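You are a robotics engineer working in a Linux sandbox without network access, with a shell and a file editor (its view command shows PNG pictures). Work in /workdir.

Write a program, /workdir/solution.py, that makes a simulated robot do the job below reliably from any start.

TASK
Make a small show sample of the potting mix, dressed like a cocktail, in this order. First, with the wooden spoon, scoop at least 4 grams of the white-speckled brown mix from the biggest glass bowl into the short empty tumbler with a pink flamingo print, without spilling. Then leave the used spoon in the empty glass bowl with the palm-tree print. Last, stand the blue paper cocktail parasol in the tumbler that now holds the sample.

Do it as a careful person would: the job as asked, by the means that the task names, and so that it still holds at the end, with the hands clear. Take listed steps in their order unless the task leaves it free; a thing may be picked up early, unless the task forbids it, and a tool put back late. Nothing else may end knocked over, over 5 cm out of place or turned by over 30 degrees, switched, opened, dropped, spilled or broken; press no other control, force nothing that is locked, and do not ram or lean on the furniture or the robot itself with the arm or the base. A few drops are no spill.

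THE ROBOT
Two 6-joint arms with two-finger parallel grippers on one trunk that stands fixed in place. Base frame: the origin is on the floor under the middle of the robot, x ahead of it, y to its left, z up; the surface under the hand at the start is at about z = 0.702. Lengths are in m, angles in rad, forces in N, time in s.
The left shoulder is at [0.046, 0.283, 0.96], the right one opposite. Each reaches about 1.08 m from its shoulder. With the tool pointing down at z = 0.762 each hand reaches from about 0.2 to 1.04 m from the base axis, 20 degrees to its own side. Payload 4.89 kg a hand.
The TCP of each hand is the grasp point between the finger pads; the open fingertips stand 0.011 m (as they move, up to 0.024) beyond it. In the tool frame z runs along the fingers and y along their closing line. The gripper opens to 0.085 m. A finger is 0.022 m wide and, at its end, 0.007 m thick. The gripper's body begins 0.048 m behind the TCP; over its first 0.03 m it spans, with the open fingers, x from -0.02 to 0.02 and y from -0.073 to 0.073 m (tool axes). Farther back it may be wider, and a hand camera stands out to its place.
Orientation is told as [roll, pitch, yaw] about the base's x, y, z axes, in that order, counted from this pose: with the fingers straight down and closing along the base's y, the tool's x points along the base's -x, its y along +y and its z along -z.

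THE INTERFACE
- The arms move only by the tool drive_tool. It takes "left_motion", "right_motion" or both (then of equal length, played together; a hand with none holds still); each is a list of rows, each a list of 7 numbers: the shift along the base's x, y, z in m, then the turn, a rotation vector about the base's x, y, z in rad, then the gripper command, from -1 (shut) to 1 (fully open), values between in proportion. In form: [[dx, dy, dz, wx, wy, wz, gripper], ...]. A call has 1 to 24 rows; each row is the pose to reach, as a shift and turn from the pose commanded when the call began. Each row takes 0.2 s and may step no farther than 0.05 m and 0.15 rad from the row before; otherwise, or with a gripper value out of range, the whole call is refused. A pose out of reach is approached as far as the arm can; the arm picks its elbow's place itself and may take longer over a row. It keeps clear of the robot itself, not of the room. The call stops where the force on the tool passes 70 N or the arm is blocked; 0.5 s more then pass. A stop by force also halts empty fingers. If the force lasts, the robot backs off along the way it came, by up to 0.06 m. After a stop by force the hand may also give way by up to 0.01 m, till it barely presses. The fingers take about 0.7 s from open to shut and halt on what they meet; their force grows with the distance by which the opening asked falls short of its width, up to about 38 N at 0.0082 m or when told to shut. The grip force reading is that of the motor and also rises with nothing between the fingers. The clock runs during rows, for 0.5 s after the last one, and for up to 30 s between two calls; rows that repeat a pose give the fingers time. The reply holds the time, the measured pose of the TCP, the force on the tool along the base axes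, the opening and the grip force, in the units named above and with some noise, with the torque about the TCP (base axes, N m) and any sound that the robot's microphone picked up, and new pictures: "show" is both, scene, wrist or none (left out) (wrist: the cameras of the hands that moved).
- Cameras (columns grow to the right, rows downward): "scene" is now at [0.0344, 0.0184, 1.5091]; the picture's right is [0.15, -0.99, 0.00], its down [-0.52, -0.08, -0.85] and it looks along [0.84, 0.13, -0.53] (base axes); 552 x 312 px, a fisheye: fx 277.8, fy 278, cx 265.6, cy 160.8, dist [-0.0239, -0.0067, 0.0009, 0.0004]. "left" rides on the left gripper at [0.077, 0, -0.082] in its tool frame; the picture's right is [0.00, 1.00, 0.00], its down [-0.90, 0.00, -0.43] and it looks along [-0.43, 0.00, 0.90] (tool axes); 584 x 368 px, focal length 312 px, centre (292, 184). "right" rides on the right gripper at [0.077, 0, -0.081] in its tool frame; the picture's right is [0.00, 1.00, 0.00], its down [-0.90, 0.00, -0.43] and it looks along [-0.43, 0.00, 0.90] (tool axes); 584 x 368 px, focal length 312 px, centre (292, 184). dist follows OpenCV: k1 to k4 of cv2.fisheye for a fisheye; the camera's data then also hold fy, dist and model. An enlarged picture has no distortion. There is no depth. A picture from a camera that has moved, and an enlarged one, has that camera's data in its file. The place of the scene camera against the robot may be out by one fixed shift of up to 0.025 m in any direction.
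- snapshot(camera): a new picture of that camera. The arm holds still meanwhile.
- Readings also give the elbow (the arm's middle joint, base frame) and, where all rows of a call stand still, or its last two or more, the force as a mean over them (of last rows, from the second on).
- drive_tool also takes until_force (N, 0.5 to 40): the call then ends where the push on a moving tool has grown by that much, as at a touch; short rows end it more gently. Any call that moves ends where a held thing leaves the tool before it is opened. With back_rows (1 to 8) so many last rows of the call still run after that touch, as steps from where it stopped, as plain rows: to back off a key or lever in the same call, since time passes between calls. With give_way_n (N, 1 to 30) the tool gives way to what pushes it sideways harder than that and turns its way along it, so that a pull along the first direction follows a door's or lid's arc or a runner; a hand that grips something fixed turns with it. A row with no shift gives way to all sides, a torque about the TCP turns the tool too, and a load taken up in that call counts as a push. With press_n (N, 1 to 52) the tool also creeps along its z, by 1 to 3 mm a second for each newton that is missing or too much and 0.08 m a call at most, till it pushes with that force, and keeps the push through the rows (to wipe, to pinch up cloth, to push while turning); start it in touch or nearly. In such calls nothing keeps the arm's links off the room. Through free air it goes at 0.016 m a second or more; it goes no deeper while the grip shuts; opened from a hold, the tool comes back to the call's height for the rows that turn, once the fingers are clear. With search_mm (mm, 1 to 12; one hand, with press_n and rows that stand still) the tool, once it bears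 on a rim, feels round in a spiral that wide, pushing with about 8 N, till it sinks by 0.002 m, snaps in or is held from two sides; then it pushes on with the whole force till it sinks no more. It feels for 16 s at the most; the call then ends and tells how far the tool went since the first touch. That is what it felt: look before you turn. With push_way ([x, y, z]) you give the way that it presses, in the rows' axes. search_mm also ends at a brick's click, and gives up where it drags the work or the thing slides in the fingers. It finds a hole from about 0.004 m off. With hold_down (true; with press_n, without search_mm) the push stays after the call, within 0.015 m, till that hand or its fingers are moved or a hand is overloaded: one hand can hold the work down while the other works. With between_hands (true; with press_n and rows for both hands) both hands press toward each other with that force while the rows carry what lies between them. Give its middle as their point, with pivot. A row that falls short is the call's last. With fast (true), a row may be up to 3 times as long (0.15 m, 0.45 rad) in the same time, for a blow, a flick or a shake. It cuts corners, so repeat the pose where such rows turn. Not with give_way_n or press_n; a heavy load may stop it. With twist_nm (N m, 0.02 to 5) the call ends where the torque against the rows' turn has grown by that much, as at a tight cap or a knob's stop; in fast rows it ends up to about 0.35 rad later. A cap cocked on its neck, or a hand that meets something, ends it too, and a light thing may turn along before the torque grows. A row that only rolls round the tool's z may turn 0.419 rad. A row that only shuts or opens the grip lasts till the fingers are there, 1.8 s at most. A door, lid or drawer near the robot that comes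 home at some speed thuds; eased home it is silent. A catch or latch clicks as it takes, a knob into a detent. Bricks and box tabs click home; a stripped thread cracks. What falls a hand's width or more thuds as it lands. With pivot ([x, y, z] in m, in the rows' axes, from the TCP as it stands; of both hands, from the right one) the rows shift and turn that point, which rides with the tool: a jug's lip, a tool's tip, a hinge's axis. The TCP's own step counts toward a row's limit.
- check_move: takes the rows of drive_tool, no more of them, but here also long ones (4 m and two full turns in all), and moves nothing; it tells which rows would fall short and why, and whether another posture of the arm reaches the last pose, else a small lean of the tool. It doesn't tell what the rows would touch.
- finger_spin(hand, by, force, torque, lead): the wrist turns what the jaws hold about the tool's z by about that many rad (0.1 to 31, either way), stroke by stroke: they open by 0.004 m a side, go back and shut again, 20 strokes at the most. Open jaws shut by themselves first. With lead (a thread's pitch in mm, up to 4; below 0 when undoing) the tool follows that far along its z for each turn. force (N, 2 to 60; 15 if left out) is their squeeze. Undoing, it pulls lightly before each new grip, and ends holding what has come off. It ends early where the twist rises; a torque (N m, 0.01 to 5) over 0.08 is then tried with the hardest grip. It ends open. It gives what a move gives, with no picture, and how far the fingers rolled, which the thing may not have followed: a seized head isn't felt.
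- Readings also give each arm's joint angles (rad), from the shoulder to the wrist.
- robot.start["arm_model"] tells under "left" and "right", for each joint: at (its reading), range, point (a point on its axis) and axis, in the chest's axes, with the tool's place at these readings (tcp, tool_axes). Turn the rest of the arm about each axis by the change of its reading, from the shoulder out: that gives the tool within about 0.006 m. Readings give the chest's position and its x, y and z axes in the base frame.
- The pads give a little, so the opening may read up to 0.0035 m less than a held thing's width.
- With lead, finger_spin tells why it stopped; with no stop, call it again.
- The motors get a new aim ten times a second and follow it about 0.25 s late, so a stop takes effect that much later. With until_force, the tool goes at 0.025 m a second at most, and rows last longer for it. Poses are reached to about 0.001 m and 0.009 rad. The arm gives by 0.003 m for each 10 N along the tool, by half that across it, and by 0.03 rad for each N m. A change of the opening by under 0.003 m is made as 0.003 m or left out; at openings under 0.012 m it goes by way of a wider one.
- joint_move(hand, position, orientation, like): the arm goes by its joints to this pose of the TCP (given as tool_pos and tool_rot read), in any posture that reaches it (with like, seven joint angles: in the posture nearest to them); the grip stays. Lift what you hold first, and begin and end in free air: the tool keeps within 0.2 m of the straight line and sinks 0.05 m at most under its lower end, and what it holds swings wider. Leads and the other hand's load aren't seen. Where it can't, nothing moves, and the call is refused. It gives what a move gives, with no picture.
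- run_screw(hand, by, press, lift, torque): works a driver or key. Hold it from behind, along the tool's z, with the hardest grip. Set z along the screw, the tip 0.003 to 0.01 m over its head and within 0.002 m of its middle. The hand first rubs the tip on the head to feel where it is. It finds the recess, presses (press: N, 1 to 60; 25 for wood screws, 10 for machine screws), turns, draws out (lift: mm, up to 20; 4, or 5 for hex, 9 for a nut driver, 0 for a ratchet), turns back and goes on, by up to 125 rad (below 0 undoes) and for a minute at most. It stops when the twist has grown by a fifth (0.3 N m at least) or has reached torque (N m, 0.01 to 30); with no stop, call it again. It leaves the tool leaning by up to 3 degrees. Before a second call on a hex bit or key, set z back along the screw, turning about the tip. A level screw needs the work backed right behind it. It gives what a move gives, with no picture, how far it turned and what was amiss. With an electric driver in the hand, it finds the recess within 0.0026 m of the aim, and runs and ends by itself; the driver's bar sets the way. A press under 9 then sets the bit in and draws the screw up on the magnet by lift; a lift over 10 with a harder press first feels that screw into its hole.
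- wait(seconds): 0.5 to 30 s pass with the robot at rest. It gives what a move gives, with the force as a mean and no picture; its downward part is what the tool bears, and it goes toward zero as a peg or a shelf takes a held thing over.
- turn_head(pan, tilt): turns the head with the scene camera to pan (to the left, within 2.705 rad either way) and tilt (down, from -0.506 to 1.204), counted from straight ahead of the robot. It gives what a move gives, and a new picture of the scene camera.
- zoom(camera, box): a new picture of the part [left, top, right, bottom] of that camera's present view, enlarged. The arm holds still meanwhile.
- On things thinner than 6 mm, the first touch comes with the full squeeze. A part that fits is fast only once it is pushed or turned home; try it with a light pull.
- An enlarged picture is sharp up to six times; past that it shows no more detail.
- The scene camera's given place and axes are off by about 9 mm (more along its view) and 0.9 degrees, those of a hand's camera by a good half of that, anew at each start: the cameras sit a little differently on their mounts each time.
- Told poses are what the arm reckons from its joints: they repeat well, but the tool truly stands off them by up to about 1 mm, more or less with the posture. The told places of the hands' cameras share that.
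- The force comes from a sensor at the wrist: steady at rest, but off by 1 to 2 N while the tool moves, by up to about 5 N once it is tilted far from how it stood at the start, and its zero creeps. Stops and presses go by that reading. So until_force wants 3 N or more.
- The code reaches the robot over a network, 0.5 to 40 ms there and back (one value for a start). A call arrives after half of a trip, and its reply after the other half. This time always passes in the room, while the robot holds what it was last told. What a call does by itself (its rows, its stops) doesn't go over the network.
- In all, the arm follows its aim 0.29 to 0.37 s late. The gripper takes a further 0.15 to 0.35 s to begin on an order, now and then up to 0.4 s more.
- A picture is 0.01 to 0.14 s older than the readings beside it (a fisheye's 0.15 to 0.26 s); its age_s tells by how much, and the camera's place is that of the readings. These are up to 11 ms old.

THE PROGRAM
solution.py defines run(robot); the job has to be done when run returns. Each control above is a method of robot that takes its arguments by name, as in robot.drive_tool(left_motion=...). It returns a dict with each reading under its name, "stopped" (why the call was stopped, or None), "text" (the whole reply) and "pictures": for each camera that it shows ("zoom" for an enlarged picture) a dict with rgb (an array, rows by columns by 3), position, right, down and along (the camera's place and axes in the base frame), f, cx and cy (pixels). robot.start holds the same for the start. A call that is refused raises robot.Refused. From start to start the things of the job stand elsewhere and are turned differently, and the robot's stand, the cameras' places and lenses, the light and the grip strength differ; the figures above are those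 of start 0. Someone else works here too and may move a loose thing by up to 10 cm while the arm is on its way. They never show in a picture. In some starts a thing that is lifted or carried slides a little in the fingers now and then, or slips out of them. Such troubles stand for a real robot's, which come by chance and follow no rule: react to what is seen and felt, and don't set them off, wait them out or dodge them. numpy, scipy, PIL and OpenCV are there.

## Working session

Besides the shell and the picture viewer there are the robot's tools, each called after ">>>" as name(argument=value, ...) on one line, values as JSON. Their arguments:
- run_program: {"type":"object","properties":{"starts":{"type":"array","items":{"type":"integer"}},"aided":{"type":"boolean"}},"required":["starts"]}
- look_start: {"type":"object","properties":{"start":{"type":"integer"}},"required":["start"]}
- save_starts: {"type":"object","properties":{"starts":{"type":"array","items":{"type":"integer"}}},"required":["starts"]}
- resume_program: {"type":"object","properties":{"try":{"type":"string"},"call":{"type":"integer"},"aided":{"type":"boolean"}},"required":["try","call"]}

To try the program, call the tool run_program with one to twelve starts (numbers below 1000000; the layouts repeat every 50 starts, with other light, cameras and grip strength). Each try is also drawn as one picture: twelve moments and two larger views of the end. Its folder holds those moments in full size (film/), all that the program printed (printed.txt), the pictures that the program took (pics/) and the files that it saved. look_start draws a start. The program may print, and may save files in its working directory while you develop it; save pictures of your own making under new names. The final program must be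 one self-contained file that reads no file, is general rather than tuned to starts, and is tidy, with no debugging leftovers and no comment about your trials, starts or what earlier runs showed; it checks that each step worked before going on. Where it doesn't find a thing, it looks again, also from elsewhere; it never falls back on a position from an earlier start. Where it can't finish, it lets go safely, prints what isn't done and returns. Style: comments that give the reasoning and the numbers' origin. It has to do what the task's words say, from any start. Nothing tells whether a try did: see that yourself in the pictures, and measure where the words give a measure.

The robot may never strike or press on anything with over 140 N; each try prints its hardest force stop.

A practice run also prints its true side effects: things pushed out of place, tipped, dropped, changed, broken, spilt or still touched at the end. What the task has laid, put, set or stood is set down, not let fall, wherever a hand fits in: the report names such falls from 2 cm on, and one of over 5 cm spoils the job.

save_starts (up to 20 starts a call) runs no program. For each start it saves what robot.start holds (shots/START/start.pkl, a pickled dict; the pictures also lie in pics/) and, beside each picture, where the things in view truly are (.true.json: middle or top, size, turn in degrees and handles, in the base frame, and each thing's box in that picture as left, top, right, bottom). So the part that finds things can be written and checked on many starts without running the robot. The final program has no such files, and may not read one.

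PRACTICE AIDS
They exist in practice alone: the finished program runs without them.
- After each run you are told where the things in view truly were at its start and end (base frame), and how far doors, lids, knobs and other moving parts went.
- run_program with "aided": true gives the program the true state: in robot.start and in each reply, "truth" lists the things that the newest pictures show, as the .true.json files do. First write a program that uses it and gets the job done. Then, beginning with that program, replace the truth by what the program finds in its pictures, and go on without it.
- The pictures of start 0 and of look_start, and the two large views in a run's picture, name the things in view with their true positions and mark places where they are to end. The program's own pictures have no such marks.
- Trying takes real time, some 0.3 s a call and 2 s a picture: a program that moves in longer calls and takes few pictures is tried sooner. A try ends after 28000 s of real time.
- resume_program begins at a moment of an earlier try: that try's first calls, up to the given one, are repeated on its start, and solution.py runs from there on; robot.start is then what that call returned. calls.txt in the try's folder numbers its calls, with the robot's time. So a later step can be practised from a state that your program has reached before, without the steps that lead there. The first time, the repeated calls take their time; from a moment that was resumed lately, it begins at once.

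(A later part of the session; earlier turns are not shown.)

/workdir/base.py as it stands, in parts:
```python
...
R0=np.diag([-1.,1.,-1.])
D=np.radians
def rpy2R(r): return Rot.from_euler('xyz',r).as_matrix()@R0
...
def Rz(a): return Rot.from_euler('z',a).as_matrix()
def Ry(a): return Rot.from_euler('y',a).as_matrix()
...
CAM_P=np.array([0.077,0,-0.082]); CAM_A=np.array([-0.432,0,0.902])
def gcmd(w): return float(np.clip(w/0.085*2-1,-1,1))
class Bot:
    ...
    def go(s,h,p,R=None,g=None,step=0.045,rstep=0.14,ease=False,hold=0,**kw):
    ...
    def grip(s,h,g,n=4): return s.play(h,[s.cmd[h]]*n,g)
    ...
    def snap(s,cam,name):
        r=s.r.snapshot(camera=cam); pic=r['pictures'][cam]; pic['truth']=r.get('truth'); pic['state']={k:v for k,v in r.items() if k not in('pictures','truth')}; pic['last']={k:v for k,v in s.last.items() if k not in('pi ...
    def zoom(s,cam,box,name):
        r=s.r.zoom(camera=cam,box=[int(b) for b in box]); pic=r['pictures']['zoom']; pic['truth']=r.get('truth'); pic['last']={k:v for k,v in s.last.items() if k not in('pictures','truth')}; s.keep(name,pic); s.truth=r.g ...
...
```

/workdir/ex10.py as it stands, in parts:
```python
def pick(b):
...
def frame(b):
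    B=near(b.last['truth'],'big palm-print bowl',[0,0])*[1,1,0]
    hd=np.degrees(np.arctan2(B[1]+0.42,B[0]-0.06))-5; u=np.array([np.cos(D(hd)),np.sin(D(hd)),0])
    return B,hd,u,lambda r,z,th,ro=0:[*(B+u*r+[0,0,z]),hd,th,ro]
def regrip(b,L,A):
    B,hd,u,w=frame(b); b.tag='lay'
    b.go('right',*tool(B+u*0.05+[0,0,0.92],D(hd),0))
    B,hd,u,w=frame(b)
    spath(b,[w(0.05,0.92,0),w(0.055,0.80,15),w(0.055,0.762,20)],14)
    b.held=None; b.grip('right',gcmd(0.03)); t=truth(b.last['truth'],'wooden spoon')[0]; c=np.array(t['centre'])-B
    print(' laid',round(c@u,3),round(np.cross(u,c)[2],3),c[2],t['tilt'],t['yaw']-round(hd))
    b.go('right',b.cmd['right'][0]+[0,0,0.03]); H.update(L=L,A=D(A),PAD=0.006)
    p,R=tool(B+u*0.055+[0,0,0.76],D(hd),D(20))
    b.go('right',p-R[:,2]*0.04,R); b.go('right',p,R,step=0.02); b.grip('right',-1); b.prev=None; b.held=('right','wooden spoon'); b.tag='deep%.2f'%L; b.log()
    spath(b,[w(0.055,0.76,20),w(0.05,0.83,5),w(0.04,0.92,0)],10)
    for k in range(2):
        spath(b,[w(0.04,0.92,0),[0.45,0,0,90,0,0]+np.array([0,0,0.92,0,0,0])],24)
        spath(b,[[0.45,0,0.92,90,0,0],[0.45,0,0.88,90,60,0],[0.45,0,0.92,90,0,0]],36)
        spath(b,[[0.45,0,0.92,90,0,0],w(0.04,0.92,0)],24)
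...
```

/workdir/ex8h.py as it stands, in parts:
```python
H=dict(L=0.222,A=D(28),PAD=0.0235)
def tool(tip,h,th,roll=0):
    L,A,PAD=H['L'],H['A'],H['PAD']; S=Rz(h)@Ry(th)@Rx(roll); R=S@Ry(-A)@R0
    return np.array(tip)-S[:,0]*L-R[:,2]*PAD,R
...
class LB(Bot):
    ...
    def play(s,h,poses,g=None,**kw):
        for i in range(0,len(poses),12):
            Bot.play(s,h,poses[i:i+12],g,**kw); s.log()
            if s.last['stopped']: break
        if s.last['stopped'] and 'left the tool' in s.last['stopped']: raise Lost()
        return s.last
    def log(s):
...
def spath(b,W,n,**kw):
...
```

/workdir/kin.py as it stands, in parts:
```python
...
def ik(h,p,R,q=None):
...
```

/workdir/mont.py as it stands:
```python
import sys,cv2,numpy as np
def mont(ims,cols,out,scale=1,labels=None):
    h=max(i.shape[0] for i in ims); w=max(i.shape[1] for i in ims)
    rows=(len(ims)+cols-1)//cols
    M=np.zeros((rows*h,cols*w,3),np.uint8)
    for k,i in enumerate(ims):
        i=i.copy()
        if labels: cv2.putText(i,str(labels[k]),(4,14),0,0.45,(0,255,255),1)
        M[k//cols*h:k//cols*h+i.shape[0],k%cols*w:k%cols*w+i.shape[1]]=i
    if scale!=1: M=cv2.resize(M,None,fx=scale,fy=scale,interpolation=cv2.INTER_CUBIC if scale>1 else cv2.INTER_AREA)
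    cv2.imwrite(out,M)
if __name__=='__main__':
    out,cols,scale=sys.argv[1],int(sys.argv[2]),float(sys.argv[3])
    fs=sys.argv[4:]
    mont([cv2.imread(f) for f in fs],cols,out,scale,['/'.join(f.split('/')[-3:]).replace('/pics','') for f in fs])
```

>>> run_program(starts=[1,5,7,8,9], aided=true)

```text
start 1: the program ran to its end; ended at 139 s after 57 calls; force stops 0; side effects: wooden spoon is still touched; picture: runs/016_start1/film.png
truly, at the start (base frame, m): wooden spoon middle [0.545, -0.115, 0.71], turned 88.0 degrees; big palm-print bowl middle [0.9, -0.056, 0.758], turned -90.0 degrees; flamingo tumbler middle [0.391, 0.049, 0.745], turned -131.0 degrees; medium palm-print bowl middle [0.675, -0.125, 0.742], turned -85.0 degrees; paper cocktail parasol middle [0.921, 0.169, 0.83], turned -85.0 degrees; potted climbing plant middle [0.79, -0.32, 0.815], turned -90.0 degrees; flour scoop middle [0.565, 0.18, 0.723], turned -86.0 degrees; small flamingo bowl middle [0.71, 0.245, 0.738], turned -35.0 degrees; small nursery pot middle [0.595, -0.37, 0.744], turned -90.0 degrees; plain glass tumbler middle [0.615, 0.375, 0.745], turned -20.0 degrees; small palm-print bowl middle [0.725, 0.075, 0.738], turned -70.0 degrees; palm-print tumbler middle [0.74, 0.385, 0.745], turned 0.0 degrees; flamingo tumbler middle [0.979, -0.21, 0.745], turned -90.0 degrees; potted tradescantia middle [0.909, 0.308, 0.863], turned -90.0 degrees; tall flamingo glass middle [0.929, 0.17, 0.782], turned -90.0 degrees; kitchen scale middle [0.635, -0.575, 0.711], turned -90.0 degrees
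truly, at the end (base frame, m): wooden spoon middle [0.787, -0.094, 0.904], turned 18.0 degrees; big palm-print bowl middle [0.9, -0.056, 0.758], turned -90.0 degrees; medium palm-print bowl middle [0.675, -0.125, 0.742], turned -85.0 degrees; paper cocktail parasol middle [0.921, 0.169, 0.83], turned -85.0 degrees; potted climbing plant middle [0.79, -0.32, 0.815], turned -90.0 degrees; small palm-print bowl middle [0.725, 0.075, 0.738], turned -70.0 degrees; flamingo tumbler middle [0.979, -0.21, 0.745], turned -90.0 degrees; plain glass tumbler middle [0.615, 0.375, 0.745], turned -20.0 degrees; spotted paper straw middle [0.942, 0.165, 0.825], turned -88.0 degrees; flamingo stirrer middle [0.938, 0.179, 0.808], turned -89.0 degrees; tall flamingo glass middle [0.929, 0.17, 0.782], turned -90.0 degrees; flour scoop middle [0.565, 0.18, 0.723], turned -86.0 degrees; small flamingo bowl middle [0.71, 0.245, 0.738], turned -35.0 degrees; palm-print tumbler middle [0.74, 0.385, 0.745], turned 0.0 degrees
truly, parts that move: left table drawer slides from 0 (shut) to 300 (open) mm: 0 at the start, 0 to 0 on the way, 0 at the end
MOVED wooden spoon appr 8.7 [-31. -45.   0.]
MOVED wooden spoon appr 10.0 [ -7. -14.   0.]
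  lift 15.9 [222.  -0.   2.  -1.] 0.0123 34.2
  lay 20.7 [222.  -1.  -5.   0.] 0.0119 33.4
  lay 23.9 [222.   0.  -1.  -1.] 0.0119 34.2
 laid -0.085 -0.001 0.813 21 0.0
  deep0.14 31.8 [140.   3.   2.  -0.] 0.0109 33.7
  deep0.14 74.8 [135.  -3.  -0.  -1.] 0.0109 34.1
 laid -0.09 -0.002 0.815 20 0.0
  deep0.21 90.1 [210.   1.   2.  -1.] 0.0115 34.0
  deep0.21 108.3 [210.   1.  -4.  -1.] 0.0115 33.9
  deep0.21 117.6 [208.  -0.  -8.   0.] 0.0115 34.1
  deep0.21 120.7 [206.  -2. -11.   0.] 0.0115 33.7
  deep0.21 133.1 [204.  -1. -15.  -0.] 0.0115 34.2

start 5: the program ran to its end; ended at 133 s after 54 calls; force stops 0; side effects: wooden spoon is still touched; picture: runs/016_start5/film.png
truly, at the start (base frame, m): wooden spoon middle [0.545, -0.115, 0.71], turned 88.0 degrees; big palm-print bowl middle [0.9, -0.056, 0.758], turned -90.0 degrees; flamingo tumbler middle [0.413, -0.037, 0.745], turned -17.0 degrees; medium palm-print bowl middle [0.675, -0.125, 0.742], turned -85.0 degrees; paper cocktail parasol middle [0.921, 0.169, 0.83], turned -85.0 degrees; potted climbing plant middle [0.79, -0.32, 0.815], turned -90.0 degrees; small nursery pot middle [0.595, -0.37, 0.744], turned -90.0 degrees; plain glass tumbler middle [0.615, 0.375, 0.745], turned -20.0 degrees; small flamingo bowl middle [0.71, 0.245, 0.738], turned -35.0 degrees; flour scoop middle [0.565, 0.18, 0.723], turned -86.0 degrees; palm-print tumbler middle [0.74, 0.385, 0.745], turned 0.0 degrees; kitchen scale middle [0.635, -0.575, 0.711], turned -90.0 degrees; small palm-print bowl middle [0.725, 0.075, 0.738], turned -70.0 degrees; flamingo stirrer middle [0.938, 0.179, 0.808], turned -89.0 degrees; potted tradescantia middle [0.909, 0.308, 0.863], turned -90.0 degrees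; flamingo tumbler middle [0.979, -0.21, 0.745], turned -90.0 degrees
truly, at the end (base frame, m): wooden spoon middle [0.784, -0.094, 0.911], turned 19.0 degrees; big palm-print bowl middle [0.9, -0.056, 0.758], turned -90.0 degrees; medium palm-print bowl middle [0.675, -0.125, 0.742], turned -85.0 degrees; paper cocktail parasol middle [0.921, 0.169, 0.83], turned -85.0 degrees; potted climbing plant middle [0.79, -0.32, 0.815], turned -90.0 degrees; small palm-print bowl middle [0.725, 0.075, 0.738], turned -70.0 degrees; flamingo tumbler middle [0.979, -0.21, 0.745], turned -90.0 degrees; spotted paper straw middle [0.942, 0.165, 0.825], turned -88.0 degrees; flamingo stirrer middle [0.938, 0.179, 0.808], turned -89.0 degrees; tall flamingo glass middle [0.929, 0.17, 0.782], turned -90.0 degrees; plain glass tumbler middle [0.615, 0.375, 0.745], turned -20.0 degrees; flour scoop middle [0.565, 0.18, 0.723], turned -86.0 degrees; small flamingo bowl middle [0.71, 0.245, 0.738], turned -35.0 degrees
truly, parts that move: left table drawer slides from 0 (shut) to 300 (open) mm: 0 at the start, 0 to 0 on the way, 0 at the end
  lift 11.3 [222.  -1.   2.   0.] 0.0124 36.8
  lift 13.3 [221.  -0.  -5.  -0.] 0.0121 36.4
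  lay 18.9 [222.   0.  -1.   0.] 0.0121 36.6
 laid -0.086 -0.001 0.813 21 -1.0
  deep0.14 26.6 [139.   2.   1.   0.] 0.0109 36.9
  deep0.14 38.4 [136.  -2.   1.   0.] 0.0109 36.5
  deep0.14 44.5 [130.  -2.   3.  -1.] 0.0104 36.6
  deep0.14 50.6 [126.  -4.   4.  -0.] 0.0104 37.0
  deep0.14 62.9 [124.  -4.   5.  -0.] 0.0104 36.9
MOVED wooden spoon lay 79.9 [ 7.  2. -3.]
 laid -0.095 -0.0 0.816 21 0.0
  deep0.21 84.9 [206.   1.   0.  -1.] 0.0116 36.6
  deep0.21 102.9 [204.   1.  -4.  -1.] 0.0116 37.1
  deep0.21 118.2 [205.   0.  -6.   0.] 0.0116 36.5
  deep0.21 127.3 [203.  -0.  -9.  -0.] 0.0116 36.3

start 7: the program ran to its end; ended at 135 s after 55 calls; force stops 0; side effects: wooden spoon is still touched; picture: runs/016_start7/film.png
truly, at the start (base frame, m): wooden spoon middle [0.569, -0.176, 0.71], turned -88.0 degrees; big palm-print bowl middle [0.95, -0.105, 0.758], turned -90.0 degrees; flamingo tumbler middle [0.384, -0.041, 0.745], turned -170.0 degrees; medium palm-print bowl middle [0.725, -0.175, 0.742], turned -85.0 degrees; paper cocktail parasol middle [0.971, 0.12, 0.83], turned -85.0 degrees; small nursery pot middle [0.645, -0.42, 0.744], turned -90.0 degrees; potted climbing plant middle [0.84, -0.37, 0.815], turned -90.0 degrees; flour scoop middle [0.615, 0.13, 0.723], turned -86.0 degrees; kitchen scale middle [0.685, -0.625, 0.711], turned -90.0 degrees; plain glass tumbler middle [0.665, 0.325, 0.745], turned -20.0 degrees; kitchen scale tare button middle [0.599, -0.68, 0.721], slid to -0.0 (shut 0.0, open 0.002); small flamingo bowl middle [0.76, 0.195, 0.738], turned -35.0 degrees; small palm-print bowl middle [0.775, 0.025, 0.738], turned -70.0 degrees; palm-print tumbler middle [0.79, 0.335, 0.745], turned 0.0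 degrees
truly, at the end (base frame, m): wooden spoon middle [0.833, -0.135, 0.919], turned 14.0 degrees; big palm-print bowl middle [0.95, -0.106, 0.758], turned -90.0 degrees; flamingo tumbler middle [0.384, -0.041, 0.745], turned -170.0 degrees; medium palm-print bowl middle [0.725, -0.175, 0.742], turned -85.0 degrees; paper cocktail parasol middle [0.971, 0.12, 0.83], turned -85.0 degrees; small palm-print bowl middle [0.775, 0.025, 0.738], turned -70.0 degrees; potted climbing plant middle [0.84, -0.37, 0.815], turned -90.0 degrees; flamingo tumbler middle [1.029, -0.26, 0.745], turned -90.0 degrees; spotted paper straw middle [0.992, 0.115, 0.825], turned -88.0 degrees; flamingo stirrer middle [0.988, 0.129, 0.808], turned -89.0 degrees; tall flamingo glass middle [0.979, 0.121, 0.782], turned -90.0 degrees; flour scoop middle [0.615, 0.13, 0.723], turned -86.0 degrees; small flamingo bowl middle [0.76, 0.195, 0.738], turned -35.0 degrees; plain glass tumbler middle [0.665, 0.325, 0.745], turned -20.0 degrees
truly, parts that move: kitchen scale tare button slides from 0 (shut) to 2 (open) mm: -0 at the start, -0 to -0 on the way, -0 at the end; left table drawer slides from 0 (shut) to 300 (open) mm: 0 at the start, 0 to 0 on the way, 0 at the end
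  lift 11.6 [222.  -1.   2.  -0.] 0.0125 43.8
  lay 16.7 [221.  -1. -11.  -0.] 0.012 43.9
  lay 20.6 [222.  -0.  -1.  -0.] 0.012 43.7
 laid -0.085 -0.001 0.813 21 0.0
  deep0.14 28.8 [140.   2.   1.  -1.] 0.0109 43.8
  deep0.14 52.8 [135.  -1.   0.  -1.] 0.0109 44.2
  deep0.14 55.8 [129.  -2.   2.  -0.] 0.0104 43.8
  deep0.14 65.0 [123.  -3.   5.  -0.] 0.0104 43.7
  deep0.14 71.0 [118.  -4.   7.  -0.] 0.0104 43.6
MOVED wooden spoon lay 82.0 [14.  2. -4.]
 laid -0.095 -0.002 0.817 22 0.0
  deep0.21 86.7 [204.   2.  -0.  -0.] 0.0117 44.2
  deep0.21 101.7 [203.   1.  -3.  -0.] 0.0112 44.0

start 8: the program ran to its end; ended at 141 s after 58 calls; force stops 0; side effects: wooden spoon is still touched; picture: runs/016_start8/film.png
truly, at the start (base frame, m): wooden spoon middle [0.505, -0.204, 0.71], turned -83.0 degrees; big palm-print bowl middle [0.9, -0.106, 0.758], turned -90.0 degrees; flamingo tumbler middle [0.387, -0.084, 0.745], turned 21.0 degrees; medium palm-print bowl middle [0.675, -0.175, 0.742], turned -85.0 degrees; paper cocktail parasol middle [0.921, 0.119, 0.83], turned -85.0 degrees; flour scoop middle [0.565, 0.13, 0.723], turned -86.0 degrees; small nursery pot middle [0.595, -0.42, 0.744], turned -90.0 degrees; small palm-print bowl middle [0.725, 0.025, 0.738], turned -70.0 degrees; small flamingo bowl middle [0.71, 0.195, 0.738], turned -35.0 degrees; potted climbing plant middle [0.79, -0.37, 0.815], turned -90.0 degrees; plain glass tumbler middle [0.615, 0.325, 0.745], turned -20.0 degrees; palm-print tumbler middle [0.74, 0.335, 0.745], turned 0.0 degrees; tall flamingo glass middle [0.929, 0.12, 0.782], turned -90.0 degrees; potted tradescantia middle [0.909, 0.258, 0.863], turned -90.0 degrees
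truly, at the end (base frame, m): wooden spoon middle [0.794, -0.135, 0.902], turned 16.0 degrees; big palm-print bowl middle [0.9, -0.106, 0.758], turned -90.0 degrees; medium palm-print bowl middle [0.675, -0.175, 0.742], turned -85.0 degrees; paper cocktail parasol middle [0.921, 0.119, 0.83], turned -85.0 degrees; small palm-print bowl middle [0.725, 0.025, 0.738], turned -70.0 degrees; potted climbing plant middle [0.79, -0.37, 0.815], turned -90.0 degrees; plain glass tumbler middle [0.615, 0.325, 0.745], turned -20.0 degrees; flamingo tumbler middle [0.979, -0.26, 0.745], turned -90.0 degrees; spotted paper straw middle [0.942, 0.115, 0.825], turned -88.0 degrees; flamingo stirrer middle [0.938, 0.129, 0.808], turned -89.0 degrees; tall flamingo glass middle [0.929, 0.12, 0.782], turned -90.0 degrees; flour scoop middle [0.565, 0.13, 0.723], turned -86.0 degrees; small flamingo bowl middle [0.71, 0.195, 0.738], turned -35.0 degrees; palm-print tumbler middle [0.74, 0.335, 0.745], turned 0.0 degrees
truly, parts that move: left table drawer slides from 0 (shut) to 300 (open) mm: 0 at the start, 0 to 0 on the way, 0 at the end
MOVED wooden spoon appr 8.6 [53. 67.  0.]
MOVED wooden spoon appr 9.8 [7. 9. 0.]
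  lift 16.2 [222.  -1.   2.  -1.] 0.0124 19.9
  lay 21.4 [221.  -1.  -5.  -1.] 0.012 20.0
  lay 22.4 [221.  -1. -10.  -0.] 0.012 19.8
  lay 25.5 [221.   1.  -1.  -0.] 0.012 19.6
 laid -0.085 -0.0 0.813 21 0.0
  deep0.14 33.4 [139.   2.   0.  -0.] 0.0107 20.1
  deep0.14 57.7 [137.  -2.   1.   0.] 0.0107 19.3
  deep0.14 70.1 [140.  -3.   1.  -0.] 0.0107 19.8
 laid -0.085 -0.001 0.813 21 0.0
  deep0.21 92.3 [215.   2.   0.  -0.] 0.0115 19.6
  deep0.21 95.0 [214.   1.  -3.   0.] 0.0115 19.9
  deep0.21 107.3 [214.  -1.  -9.   0.] 0.0115 20.0
  deep0.21 122.7 [214.  -1. -13.   0.] 0.0115 19.6

start 9: the program ran to its end; ended at 131 s after 54 calls; force stops 0; side effects: wooden spoon is still touched; picture: runs/016_start9/film.png
truly, at the start (base frame, m): wooden spoon middle [0.545, -0.065, 0.71], turned 88.0 degrees; big palm-print bowl middle [0.9, -0.006, 0.758], turned -90.0 degrees; flamingo tumbler middle [0.4, 0.021, 0.745], turned 151.0 degrees; medium palm-print bowl middle [0.675, -0.075, 0.742], turned -85.0 degrees; paper cocktail parasol middle [0.921, 0.219, 0.83], turned -85.0 degrees; potted climbing plant middle [0.79, -0.27, 0.815], turned -90.0 degrees; palm-print tumbler middle [0.74, 0.435, 0.745], turned 0.0 degrees; small flamingo bowl middle [0.71, 0.295, 0.738], turned -35.0 degrees; plain glass tumbler middle [0.615, 0.425, 0.745], turned -20.0 degrees; small nursery pot middle [0.595, -0.32, 0.744], turned -90.0 degrees; potted tradescantia middle [0.909, 0.358, 0.863], turned -90.0 degrees; flamingo stirrer middle [0.938, 0.229, 0.808], turned -89.0 degrees; flour scoop middle [0.565, 0.23, 0.723], turned -86.0 degrees; tall flamingo glass middle [0.929, 0.22, 0.782], turned -90.0 degrees; small palm-print bowl middle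 [0.725, 0.125, 0.738], turned -70.0 degrees; kitchen scale middle [0.635, -0.525, 0.711], turned -90.0 degrees
truly, at the end (base frame, m): wooden spoon middle [0.797, -0.047, 0.907], turned 21.0 degrees; big palm-print bowl middle [0.9, -0.006, 0.758], turned -90.0 degrees; medium palm-print bowl middle [0.675, -0.075, 0.742], turned -85.0 degrees; paper cocktail parasol middle [0.921, 0.219, 0.83], turned -85.0 degrees; potted climbing plant middle [0.79, -0.27, 0.815], turned -90.0 degrees; small palm-print bowl middle [0.725, 0.125, 0.738], turned -70.0 degrees; flamingo tumbler middle [0.979, -0.16, 0.745], turned -90.0 degrees; plain glass tumbler middle [0.615, 0.425, 0.745], turned -20.0 degrees; flamingo stirrer middle [0.938, 0.229, 0.808], turned -89.0 degrees; tall flamingo glass middle [0.929, 0.22, 0.782], turned -90.0 degrees; palm-print tumbler middle [0.74, 0.435, 0.745], turned 0.0 degrees; flour scoop middle [0.565, 0.23, 0.723], turned -86.0 degrees; small flamingo bowl middle [0.71, 0.295, 0.738], turned -35.0 degrees
truly, parts that move: left table drawer slides from 0 (shut) to 300 (open) mm: 0 at the start, 0 to 0 on the way, 0 at the end; right table drawer slides from 0 (shut) to 300 (open) mm: 0 at the start, 0 to 0 on the way, 0 at the end
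  lift 11.2 [222.  -1.   2.  -0.] 0.0125 32.1
  lay 15.6 [222.  -0.  -1.   0.] 0.0125 31.9
  lay 18.8 [222.  -2.   2.   0.] 0.0125 31.9
 laid -0.086 -0.001 0.814 20 0.0
  deep0.14 27.0 [139.   3.   2.  -0.] 0.0106 31.6
 laid -0.085 -0.001 0.813 20 0.0
  deep0.21 83.6 [215.   0.   1.  -1.] 0.0122 31.7
  deep0.21 89.2 [215.  -0.  -3.   0.] 0.0118 31.9
  deep0.21 95.2 [215.  -1.  -5.   1.] 0.0118 32.0
  deep0.21 125.5 [213.  -2. -10.   0.] 0.0118 31.1
```

```bash
cd /workdir && cat > t.py <<'E'
from kin import *
d=np.radians
def tool2(tip,h,th,L,a,pad):
    S=Rz(h)@Ry(th); R=S@Ry(-a)@R0
    return np.array(tip)-S[:,0]*L-R[:,2]*pad,R
for B in [(0.95,-0.006),(0.98,0.0),(1.0,0.03)]:
  for L,a in [(0.14,35),(0.14,40),(0.15,38)]:
    for dh in [-15,0,15]:
        h=np.degrees(np.arctan2(B[1]+0.283,B[0]-0.046))+dh
        u=np.array([np.cos(d(h)),np.sin(d(h)),0]); out=[]
        for r,z,th in [(-0.005,0.83,40),(-0.005,0.775,42),(0.027,0.745,39),(0.048,0.741,32),(0.064,0.751,24),(0.07,0.772,18),(0.05,0.84,0)]:
            p,R=tool2(np.array([*B,z])+u*r,d(h),d(th),L,d(a),0.006); q,e=ik('right',p,R)
            out.append('%.2f'%q[2] if e<1e-3 else 'X%.0f'%(e*1000))
        print(B,L,a,dh,out)
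E
python3 t.py
cat > ex11.py <<'E'
def run(robot):
    b=Bot(robot); H.update(L=0.14,A=D(36),PAD=0.006)
    b.go('left',[0.5,0.55,1.1],R0)
    b.go('right',*tool([0.55,-0.05,0.95],D(60),0))
    p0,Ra=b.cmd['right']
    for T in [(0.22,-0.1),(0.22,0.05),(0.28,-0.15),(0.28,-0.04),(0.28,0.1),(0.35,-0.15),(0.35,0.15),(0.5,0.15)]:
        out=[]
        for hd in [30,60,75,90,105,120,150]:
            u=np.array([np.cos(D(hd)),np.sin(D(hd)),0]); rows=[]
            for r,z,th in [(0.028,0.06,0),(0.028,0.011,0),(0.02,-0.008,25),(0.012,-0.026,50),(0,-0.034,80),(0,0.04,80)]:
                p,R=tool(np.array([*T,0.787+z])+u*r,D(hd),D(th))
                rows.append([*map(float,p-p0),*map(float,Rot.from_matrix(R@Ra.T).as_rotvec()),1.])
            r=robot.check_move(right_motion=rows)
            if T==(0.22,-0.1) and hd in(90,) or T==(0.5,0.15) and hd==90: print({k:v for k,v in r.items() if k!='truth'})
            import re
            m=re.findall(r'row (\d+)',r['text']); out.append((hd,''.join(sorted(set(m)))))
        print(T,out)
    robot.turn_head(pan=2.5,tilt=-0.4)
E
cat base.py ex8h.py ex11.py > solution.py
```

```text
(0.95, -0.006) 0.14 35 -15 ['X17', 'X8', 'X75', '0.40', '0.64', '0.79', '1.18']
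(0.95, -0.006) 0.14 35 0 ['0.24', '0.23', 'X20', '0.47', '0.71', '0.85', '1.27']
(0.95, -0.006) 0.14 35 15 ['0.24', '0.24', 'X17', '0.47', '0.71', '0.86', '1.28']
(0.95, -0.006) 0.14 40 -15 ['0.45', '0.46', '0.39', '0.60', '0.77', '0.89', '1.23']
(0.95, -0.006) 0.14 40 0 ['0.53', '0.53', '0.46', '0.66', '0.84', '0.96', '1.32']
(0.95, -0.006) 0.14 40 15 ['0.54', '0.53', '0.47', '0.66', '0.84', '0.96', '1.33']
(0.95, -0.006) 0.15 38 -15 ['0.41', '0.42', '0.36', '0.59', '0.78', '0.90', '1.25']
(0.95, -0.006) 0.15 38 0 ['0.50', '0.50', '0.44', '0.65', '0.84', '0.97', '1.34']
(0.95, -0.006) 0.15 38 15 ['0.50', '0.50', '0.44', '0.66', '0.85', '0.97', '1.35']
(0.98, 0.0) 0.14 35 -15 ['X260', 'X256', 'X281', 'X164', '0.35', '0.57', '1.05']
(0.98, 0.0) 0.14 35 0 ['X214', 'X218', 'X254', 'X93', '0.45', '0.65', '1.14']
(0.98, 0.0) 0.14 35 15 ['X213', 'X216', 'X253', 'X92', '0.45', '0.66', '1.15']
(0.98, 0.0) 0.14 40 -15 ['X100', 'X99', 'X162', '0.25', '0.55', '0.70', '1.10']
(0.98, 0.0) 0.14 40 0 ['X3', 'X17', 'X96', '0.37', '0.64', '0.78', '1.19']
(0.98, 0.0) 0.14 40 15 ['0.04', 'X15', 'X95', '0.38', '0.64', '0.79', '1.20']
(0.98, 0.0) 0.15 38 -15 ['X129', 'X125', 'X164', '0.23', '0.56', '0.71', '1.12']
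(0.98, 0.0) 0.15 38 0 ['X52', 'X59', 'X115', '0.36', '0.64', '0.80', '1.22']
(0.98, 0.0) 0.15 38 15 ['X50', 'X57', 'X114', '0.36', '0.64', '0.80', '1.22']
(1.0, 0.03) 0.14 35 -15 ['X959', 'X950', 'X972', 'X317', 'X199', '0.15', '0.89']
(1.0, 0.03) 0.14 35 0 ['X956', 'X945', 'X969', 'X285', 'X159', '0.35', '0.99']
(1.0, 0.03) 0.14 35 15 ['X956', 'X946', 'X970', 'X285', 'X157', '0.35', '0.99']
(1.0, 0.03) 0.14 40 -15 ['X304', 'X303', 'X326', 'X225', 'X6', '0.43', '0.95']
(1.0, 0.03) 0.14 40 0 ['X252', 'X258', 'X291', 'X187', '0.31', '0.55', '1.05']
(1.0, 0.03) 0.14 40 15 ['X252', 'X258', 'X291', 'X186', '0.31', '0.56', '1.06']
(1.0, 0.03) 0.15 38 -15 ['X339', 'X332', 'X346', 'X216', '0.08', '0.45', '0.97']
(1.0, 0.03) 0.15 38 0 ['X280', 'X283', 'X309', 'X188', '0.33', '0.57', '1.07']
(1.0, 0.03) 0.15 38 15 ['X280', 'X283', 'X309', 'X188', '0.33', '0.57', '1.08']
```

>>> run_program(starts=[3], aided=true)

```text
start 3: the program ran to its end; ended at 9 s after 59 calls; force stops 0; side effects: none; picture: runs/017_start3/film.png
truly, at the start (base frame, m): wooden spoon middle [0.421, -0.089, 0.71], turned 93.0 degrees; big palm-print bowl middle [0.85, -0.106, 0.758], turned -90.0 degrees; flamingo tumbler middle [0.283, -0.039, 0.745], turned -2.0 degrees; medium palm-print bowl middle [0.625, -0.175, 0.742], turned -85.0 degrees; paper cocktail parasol middle [0.871, 0.119, 0.83], turned -85.0 degrees; small flamingo bowl middle [0.66, 0.195, 0.738], turned -35.0 degrees; palm-print tumbler middle [0.69, 0.335, 0.745], turned 0.0 degrees; plain glass tumbler middle [0.565, 0.325, 0.745], turned -20.0 degrees; flamingo stirrer middle [0.888, 0.129, 0.808], turned -89.0 degrees; potted tradescantia middle [0.859, 0.259, 0.863], turned -90.0 degrees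; spotted paper straw middle [0.892, 0.115, 0.825], turned -88.0 degrees; flour scoop middle [0.515, 0.13, 0.723], turned -86.0 degrees; small palm-print bowl middle [0.675, 0.025, 0.738], turned -70.0 degrees; tall flamingo glass middle [0.879, 0.12, 0.782], turned -90.0 degrees; small nursery pot middle [0.545, -0.42, 0.744], turned -90.0 degrees; potted climbing plant middle [0.74, -0.37, 0.815], turned -90.0 degrees
truly, at the end (base frame, m): wooden spoon middle [0.421, -0.089, 0.71], turned 93.0 degrees; big palm-print bowl middle [0.85, -0.106, 0.758], turned -90.0 degrees; flamingo tumbler middle [0.283, -0.039, 0.745], turned -2.0 degrees; medium palm-print bowl middle [0.625, -0.175, 0.742], turned -85.0 degrees; paper cocktail parasol middle [0.871, 0.119, 0.83], turned -85.0 degrees; small palm-print bowl middle [0.675, 0.025, 0.738], turned -70.0 degrees; flour scoop middle [0.515, 0.13, 0.723], turned -86.0 degrees; plain glass tumbler middle [0.565, 0.325, 0.745], turned -20.0 degrees
truly, parts that move: left table drawer slides from 0 (shut) to 300 (open) mm: 0 at the start, 0 to 0 on the way, 0 at the end
{'stopped': None, 'text': "right hand would fall short: row 1, 2, 3 (row 1: the arm would meet the robot's body; short by 0.085 m and 0.157 rad; another posture of the arm reaches the last pose)", 'right hand would fall short': "row 1, 2, 3 (row 1: the arm would meet the robot's body; short by 0.085 m and 0.157 rad; another posture of the arm reaches the last pose)", 'pictures': {}}
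(0.22, -0.1) [(30, '1'), (60, '1'), (75, '1'), (90, '1'), (105, '2'), (120, ''), (150, '')]
(0.22, 0.05) [(30, '2'), (60, '1'), (75, '1'), (90, '1'), (105, ''), (120, ''), (150, '')]
(0.28, -0.15) [(30, '1'), (60, '1'), (75, '1'), (90, '1'), (105, ''), (120, ''), (150, '')]
(0.28, -0.04) [(30, '1'), (60, '1'), (75, '1'), (90, '1'), (105, ''), (120, ''), (150, '')]
(0.28, 0.1) [(30, '2'), (60, ''), (75, ''), (90, ''), (105, ''), (120, ''), (150, '')]
(0.35, -0.15) [(30, '1'), (60, '1'), (75, '1'), (90, ''), (105, ''), (120, ''), (150, '')]
(0.35, 0.15) [(30, ''), (60, ''), (75, ''), (90, ''), (105, ''), (120, ''), (150, '')]
{'stopped': None, 'text': 'every row is in reach', 'every row is in reach': '', 'pictures': {}}
(0.5, 0.15) [(30, ''), (60, '6'), (75, ''), (90, ''), (105, ''), (120, ''), (150, '')]
```

```bash
cd /workdir && python3 - <<'E'
s=open('ex10.py').read()
open('ex10h.py','w').write(s[:s.index('def regrip')].replace("B[1]+0.42,B[0]-0.06))-5","B[1]+0.283,B[0]-0.046))+5")+'''
def regrip(b,L,A,PAD=0.008):
    B,hd,u,w=frame(b); b.tag='lay'
    b.go('right',*tool(B+u*0.05+[0,0,0.92],D(hd),0))
    B,hd,u,w=frame(b)
    spath(b,[w(0.05,0.92,0),w(0.055,0.80,15),w(0.055,0.762,20)],14)
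    b.held=None; b.grip('right',gcmd(0.03))
    b.go('right',b.cmd['right'][0]+[0,0,0.03]); H.update(L=L,A=D(A),PAD=PAD)
    p,R=tool(B+u*0.055+[0,0,0.759],D(hd),D(21))
    b.go('right',p-R[:,2]*0.04,R); b.go('right',p,R,step=0.02); b.grip('right',-1); b.prev=None; b.held=('right','wooden spoon'); b.tag='deep%.2f'%L; b.log()
''')
E
cat > ex12.py <<'E'
def run(robot):
    b=LB(robot); b.pos={}
    Bot.play(b,'left',[(b.cmd['left'][0]+np.array([-0.02,0.03,0])*k,R0) for k in range(1,9)])
    b.last=robot.turn_head(pan=0,tilt=0.85); b.log()
    pick(b); regrip(b,0.145,36); B,hd,u,w=frame(b)
    b.snap('right','own_regrip')
    spath(b,[w(0.055,0.759,21),w(0.05,0.83,10)],6)
    R=rpy2R([0,-0.1,-1.3]); Bot.go(b,'left',B+u*0.02+[0,0,0.83]-R@(CAM_P+CAM_A*0.33),R)
    V={'A':[(-0.003,0.778,40),(0.027,0.748,36),(0.048,0.743,31),(0.064,0.752,24),(0.07,0.772,17),(0.062,0.80,8)],
       'B':[(-0.003,0.778,40),(0.027,0.753,35),(0.05,0.749,29),(0.068,0.756,22),(0.074,0.774,14),(0.064,0.80,6)],
       'C':[(0.0,0.778,42),(0.027,0.742,39),(0.045,0.737,34),(0.06,0.745,27),(0.064,0.768,19),(0.058,0.80,8)]}
    k=0
    for n in 'AABBCCAABBCC':
        W=V[n]; b.tag='scoop%d'%k
        spath(b,[w(0.05,0.83,0),w(0.02,0.82,30),w(W[0][0],0.795,W[0][2])],10)
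        spath(b,[w(W[0][0],0.795,W[0][2])]+[w(*q) for q in W]+[w(0.05,0.83,0)],36)
        spath(b,[w(0.05,0.83,0),w(0.05,0.83,5,18),w(0.05,0.83,5,-18),w(0.05,0.83,0)],20)
        b.zoom('left',[222,139,362,229],'s%02d%s'%(k,n)); k+=1
        if k==1: b.snap('right','own_loaded')
        if k<12: spath(b,[w(0.05,0.83,0),w(0.04,0.80,30),w(0.035,0.80,44,25),w(0.05,0.83,0)],20)
    robot.turn_head(pan=2.5,tilt=-0.4)
E
cat base.py ex8h.py ex10h.py ex12.py > solution.py
```

```text
(no output)
```

>>> run_program(starts=[2], aided=true)

```text
start 2: the program ran to its end; ended at 373 s after 153 calls; force stops 0; side effects: spilled 4 ml or g; wooden spoon is still touched; something was spilt; picture: runs/018_start2/film.png
truly, at the start (base frame, m): wooden spoon middle [0.595, -0.165, 0.71], turned 88.0 degrees; big palm-print bowl middle [0.95, -0.106, 0.758], turned -90.0 degrees; flamingo tumbler middle [0.448, 0.01, 0.745], turned -57.0 degrees; medium palm-print bowl middle [0.725, -0.175, 0.742], turned -85.0 degrees; paper cocktail parasol middle [0.971, 0.119, 0.83], turned -85.0 degrees; plain glass tumbler middle [0.665, 0.325, 0.745], turned -20.0 degrees; small flamingo bowl middle [0.76, 0.195, 0.738], turned -35.0 degrees; palm-print tumbler middle [0.79, 0.335, 0.745], turned 0.0 degrees; flour scoop middle [0.615, 0.13, 0.723], turned -86.0 degrees; small nursery pot middle [0.645, -0.42, 0.744], turned -90.0 degrees; potted climbing plant middle [0.84, -0.37, 0.815], turned -90.0 degrees; small palm-print bowl middle [0.775, 0.025, 0.738], turned -70.0 degrees; potted tradescantia middle [0.959, 0.258, 0.863], turned -90.0 degrees
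truly, at the end (base frame, m): wooden spoon middle [0.859, -0.132, 0.83], turned 16.0 degrees; big palm-print bowl middle [0.95, -0.106, 0.758], turned -90.0 degrees; medium palm-print bowl middle [0.725, -0.175, 0.742], turned -85.0 degrees; paper cocktail parasol middle [0.971, 0.119, 0.83], turned -85.0 degrees; small palm-print bowl middle [0.775, 0.025, 0.738], turned -70.0 degrees; flamingo tumbler middle [1.029, -0.26, 0.745], turned -90.0 degrees; tall flamingo glass middle [0.979, 0.12, 0.782], turned -90.0 degrees; potted tradescantia middle [0.959, 0.258, 0.863], turned -90.0 degrees; small flamingo bowl middle [0.76, 0.195, 0.738], turned -35.0 degrees; flour scoop middle [0.615, 0.13, 0.723], turned -86.0 degrees; palm-print tumbler middle [0.79, 0.335, 0.745], turned 0.0 degrees; plain glass tumbler middle [0.665, 0.325, 0.745], turned -20.0 degrees
truly, parts that move: left table drawer slides from 0 (shut) to 300 (open) mm: 0 at the start, 0 to 0 on the way, 0 at the end; right table drawer slides from 0 (shut) to 300 (open) mm: 0 at the start, 0 to 0 on the way, 0 at the end; kitchen scale tare button slides from 0 (shut) to 2 (open) mm: -0 at the start, -0 to -0 on the way, -0 at the end
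MOVED wooden spoon appr 8.8 [-62.  -9.   0.]
MOVED wooden spoon appr 10.0 [-34.  -5.   0.]
  lift 16.4 [222.  -0.   2.   1.] 0.0125 45.3
  deep0.14 32.6 [145.   1.   2.  -1.] 0.0113 44.9
STOP None ['left hand out of reach, approached as far as the arm can: row 2 (row 2: joint 3 at its end (1 is at the shoulder); short by 0.03 m and 0.052 rad)']
  scoop3 135.9 [148.  -0.   2.  -1.] 0.0109 44.6
  scoop9 308.5 [150.  -0.   2.  -0.] 0.0109 44.9
```

```bash
cd /workdir/runs/018_start2 && python3 ../../mont.py ../../view/a.png 4 0.75 s0*.png s1*.png own_regrip.png own_loaded.png
```

```text
(no output)
```

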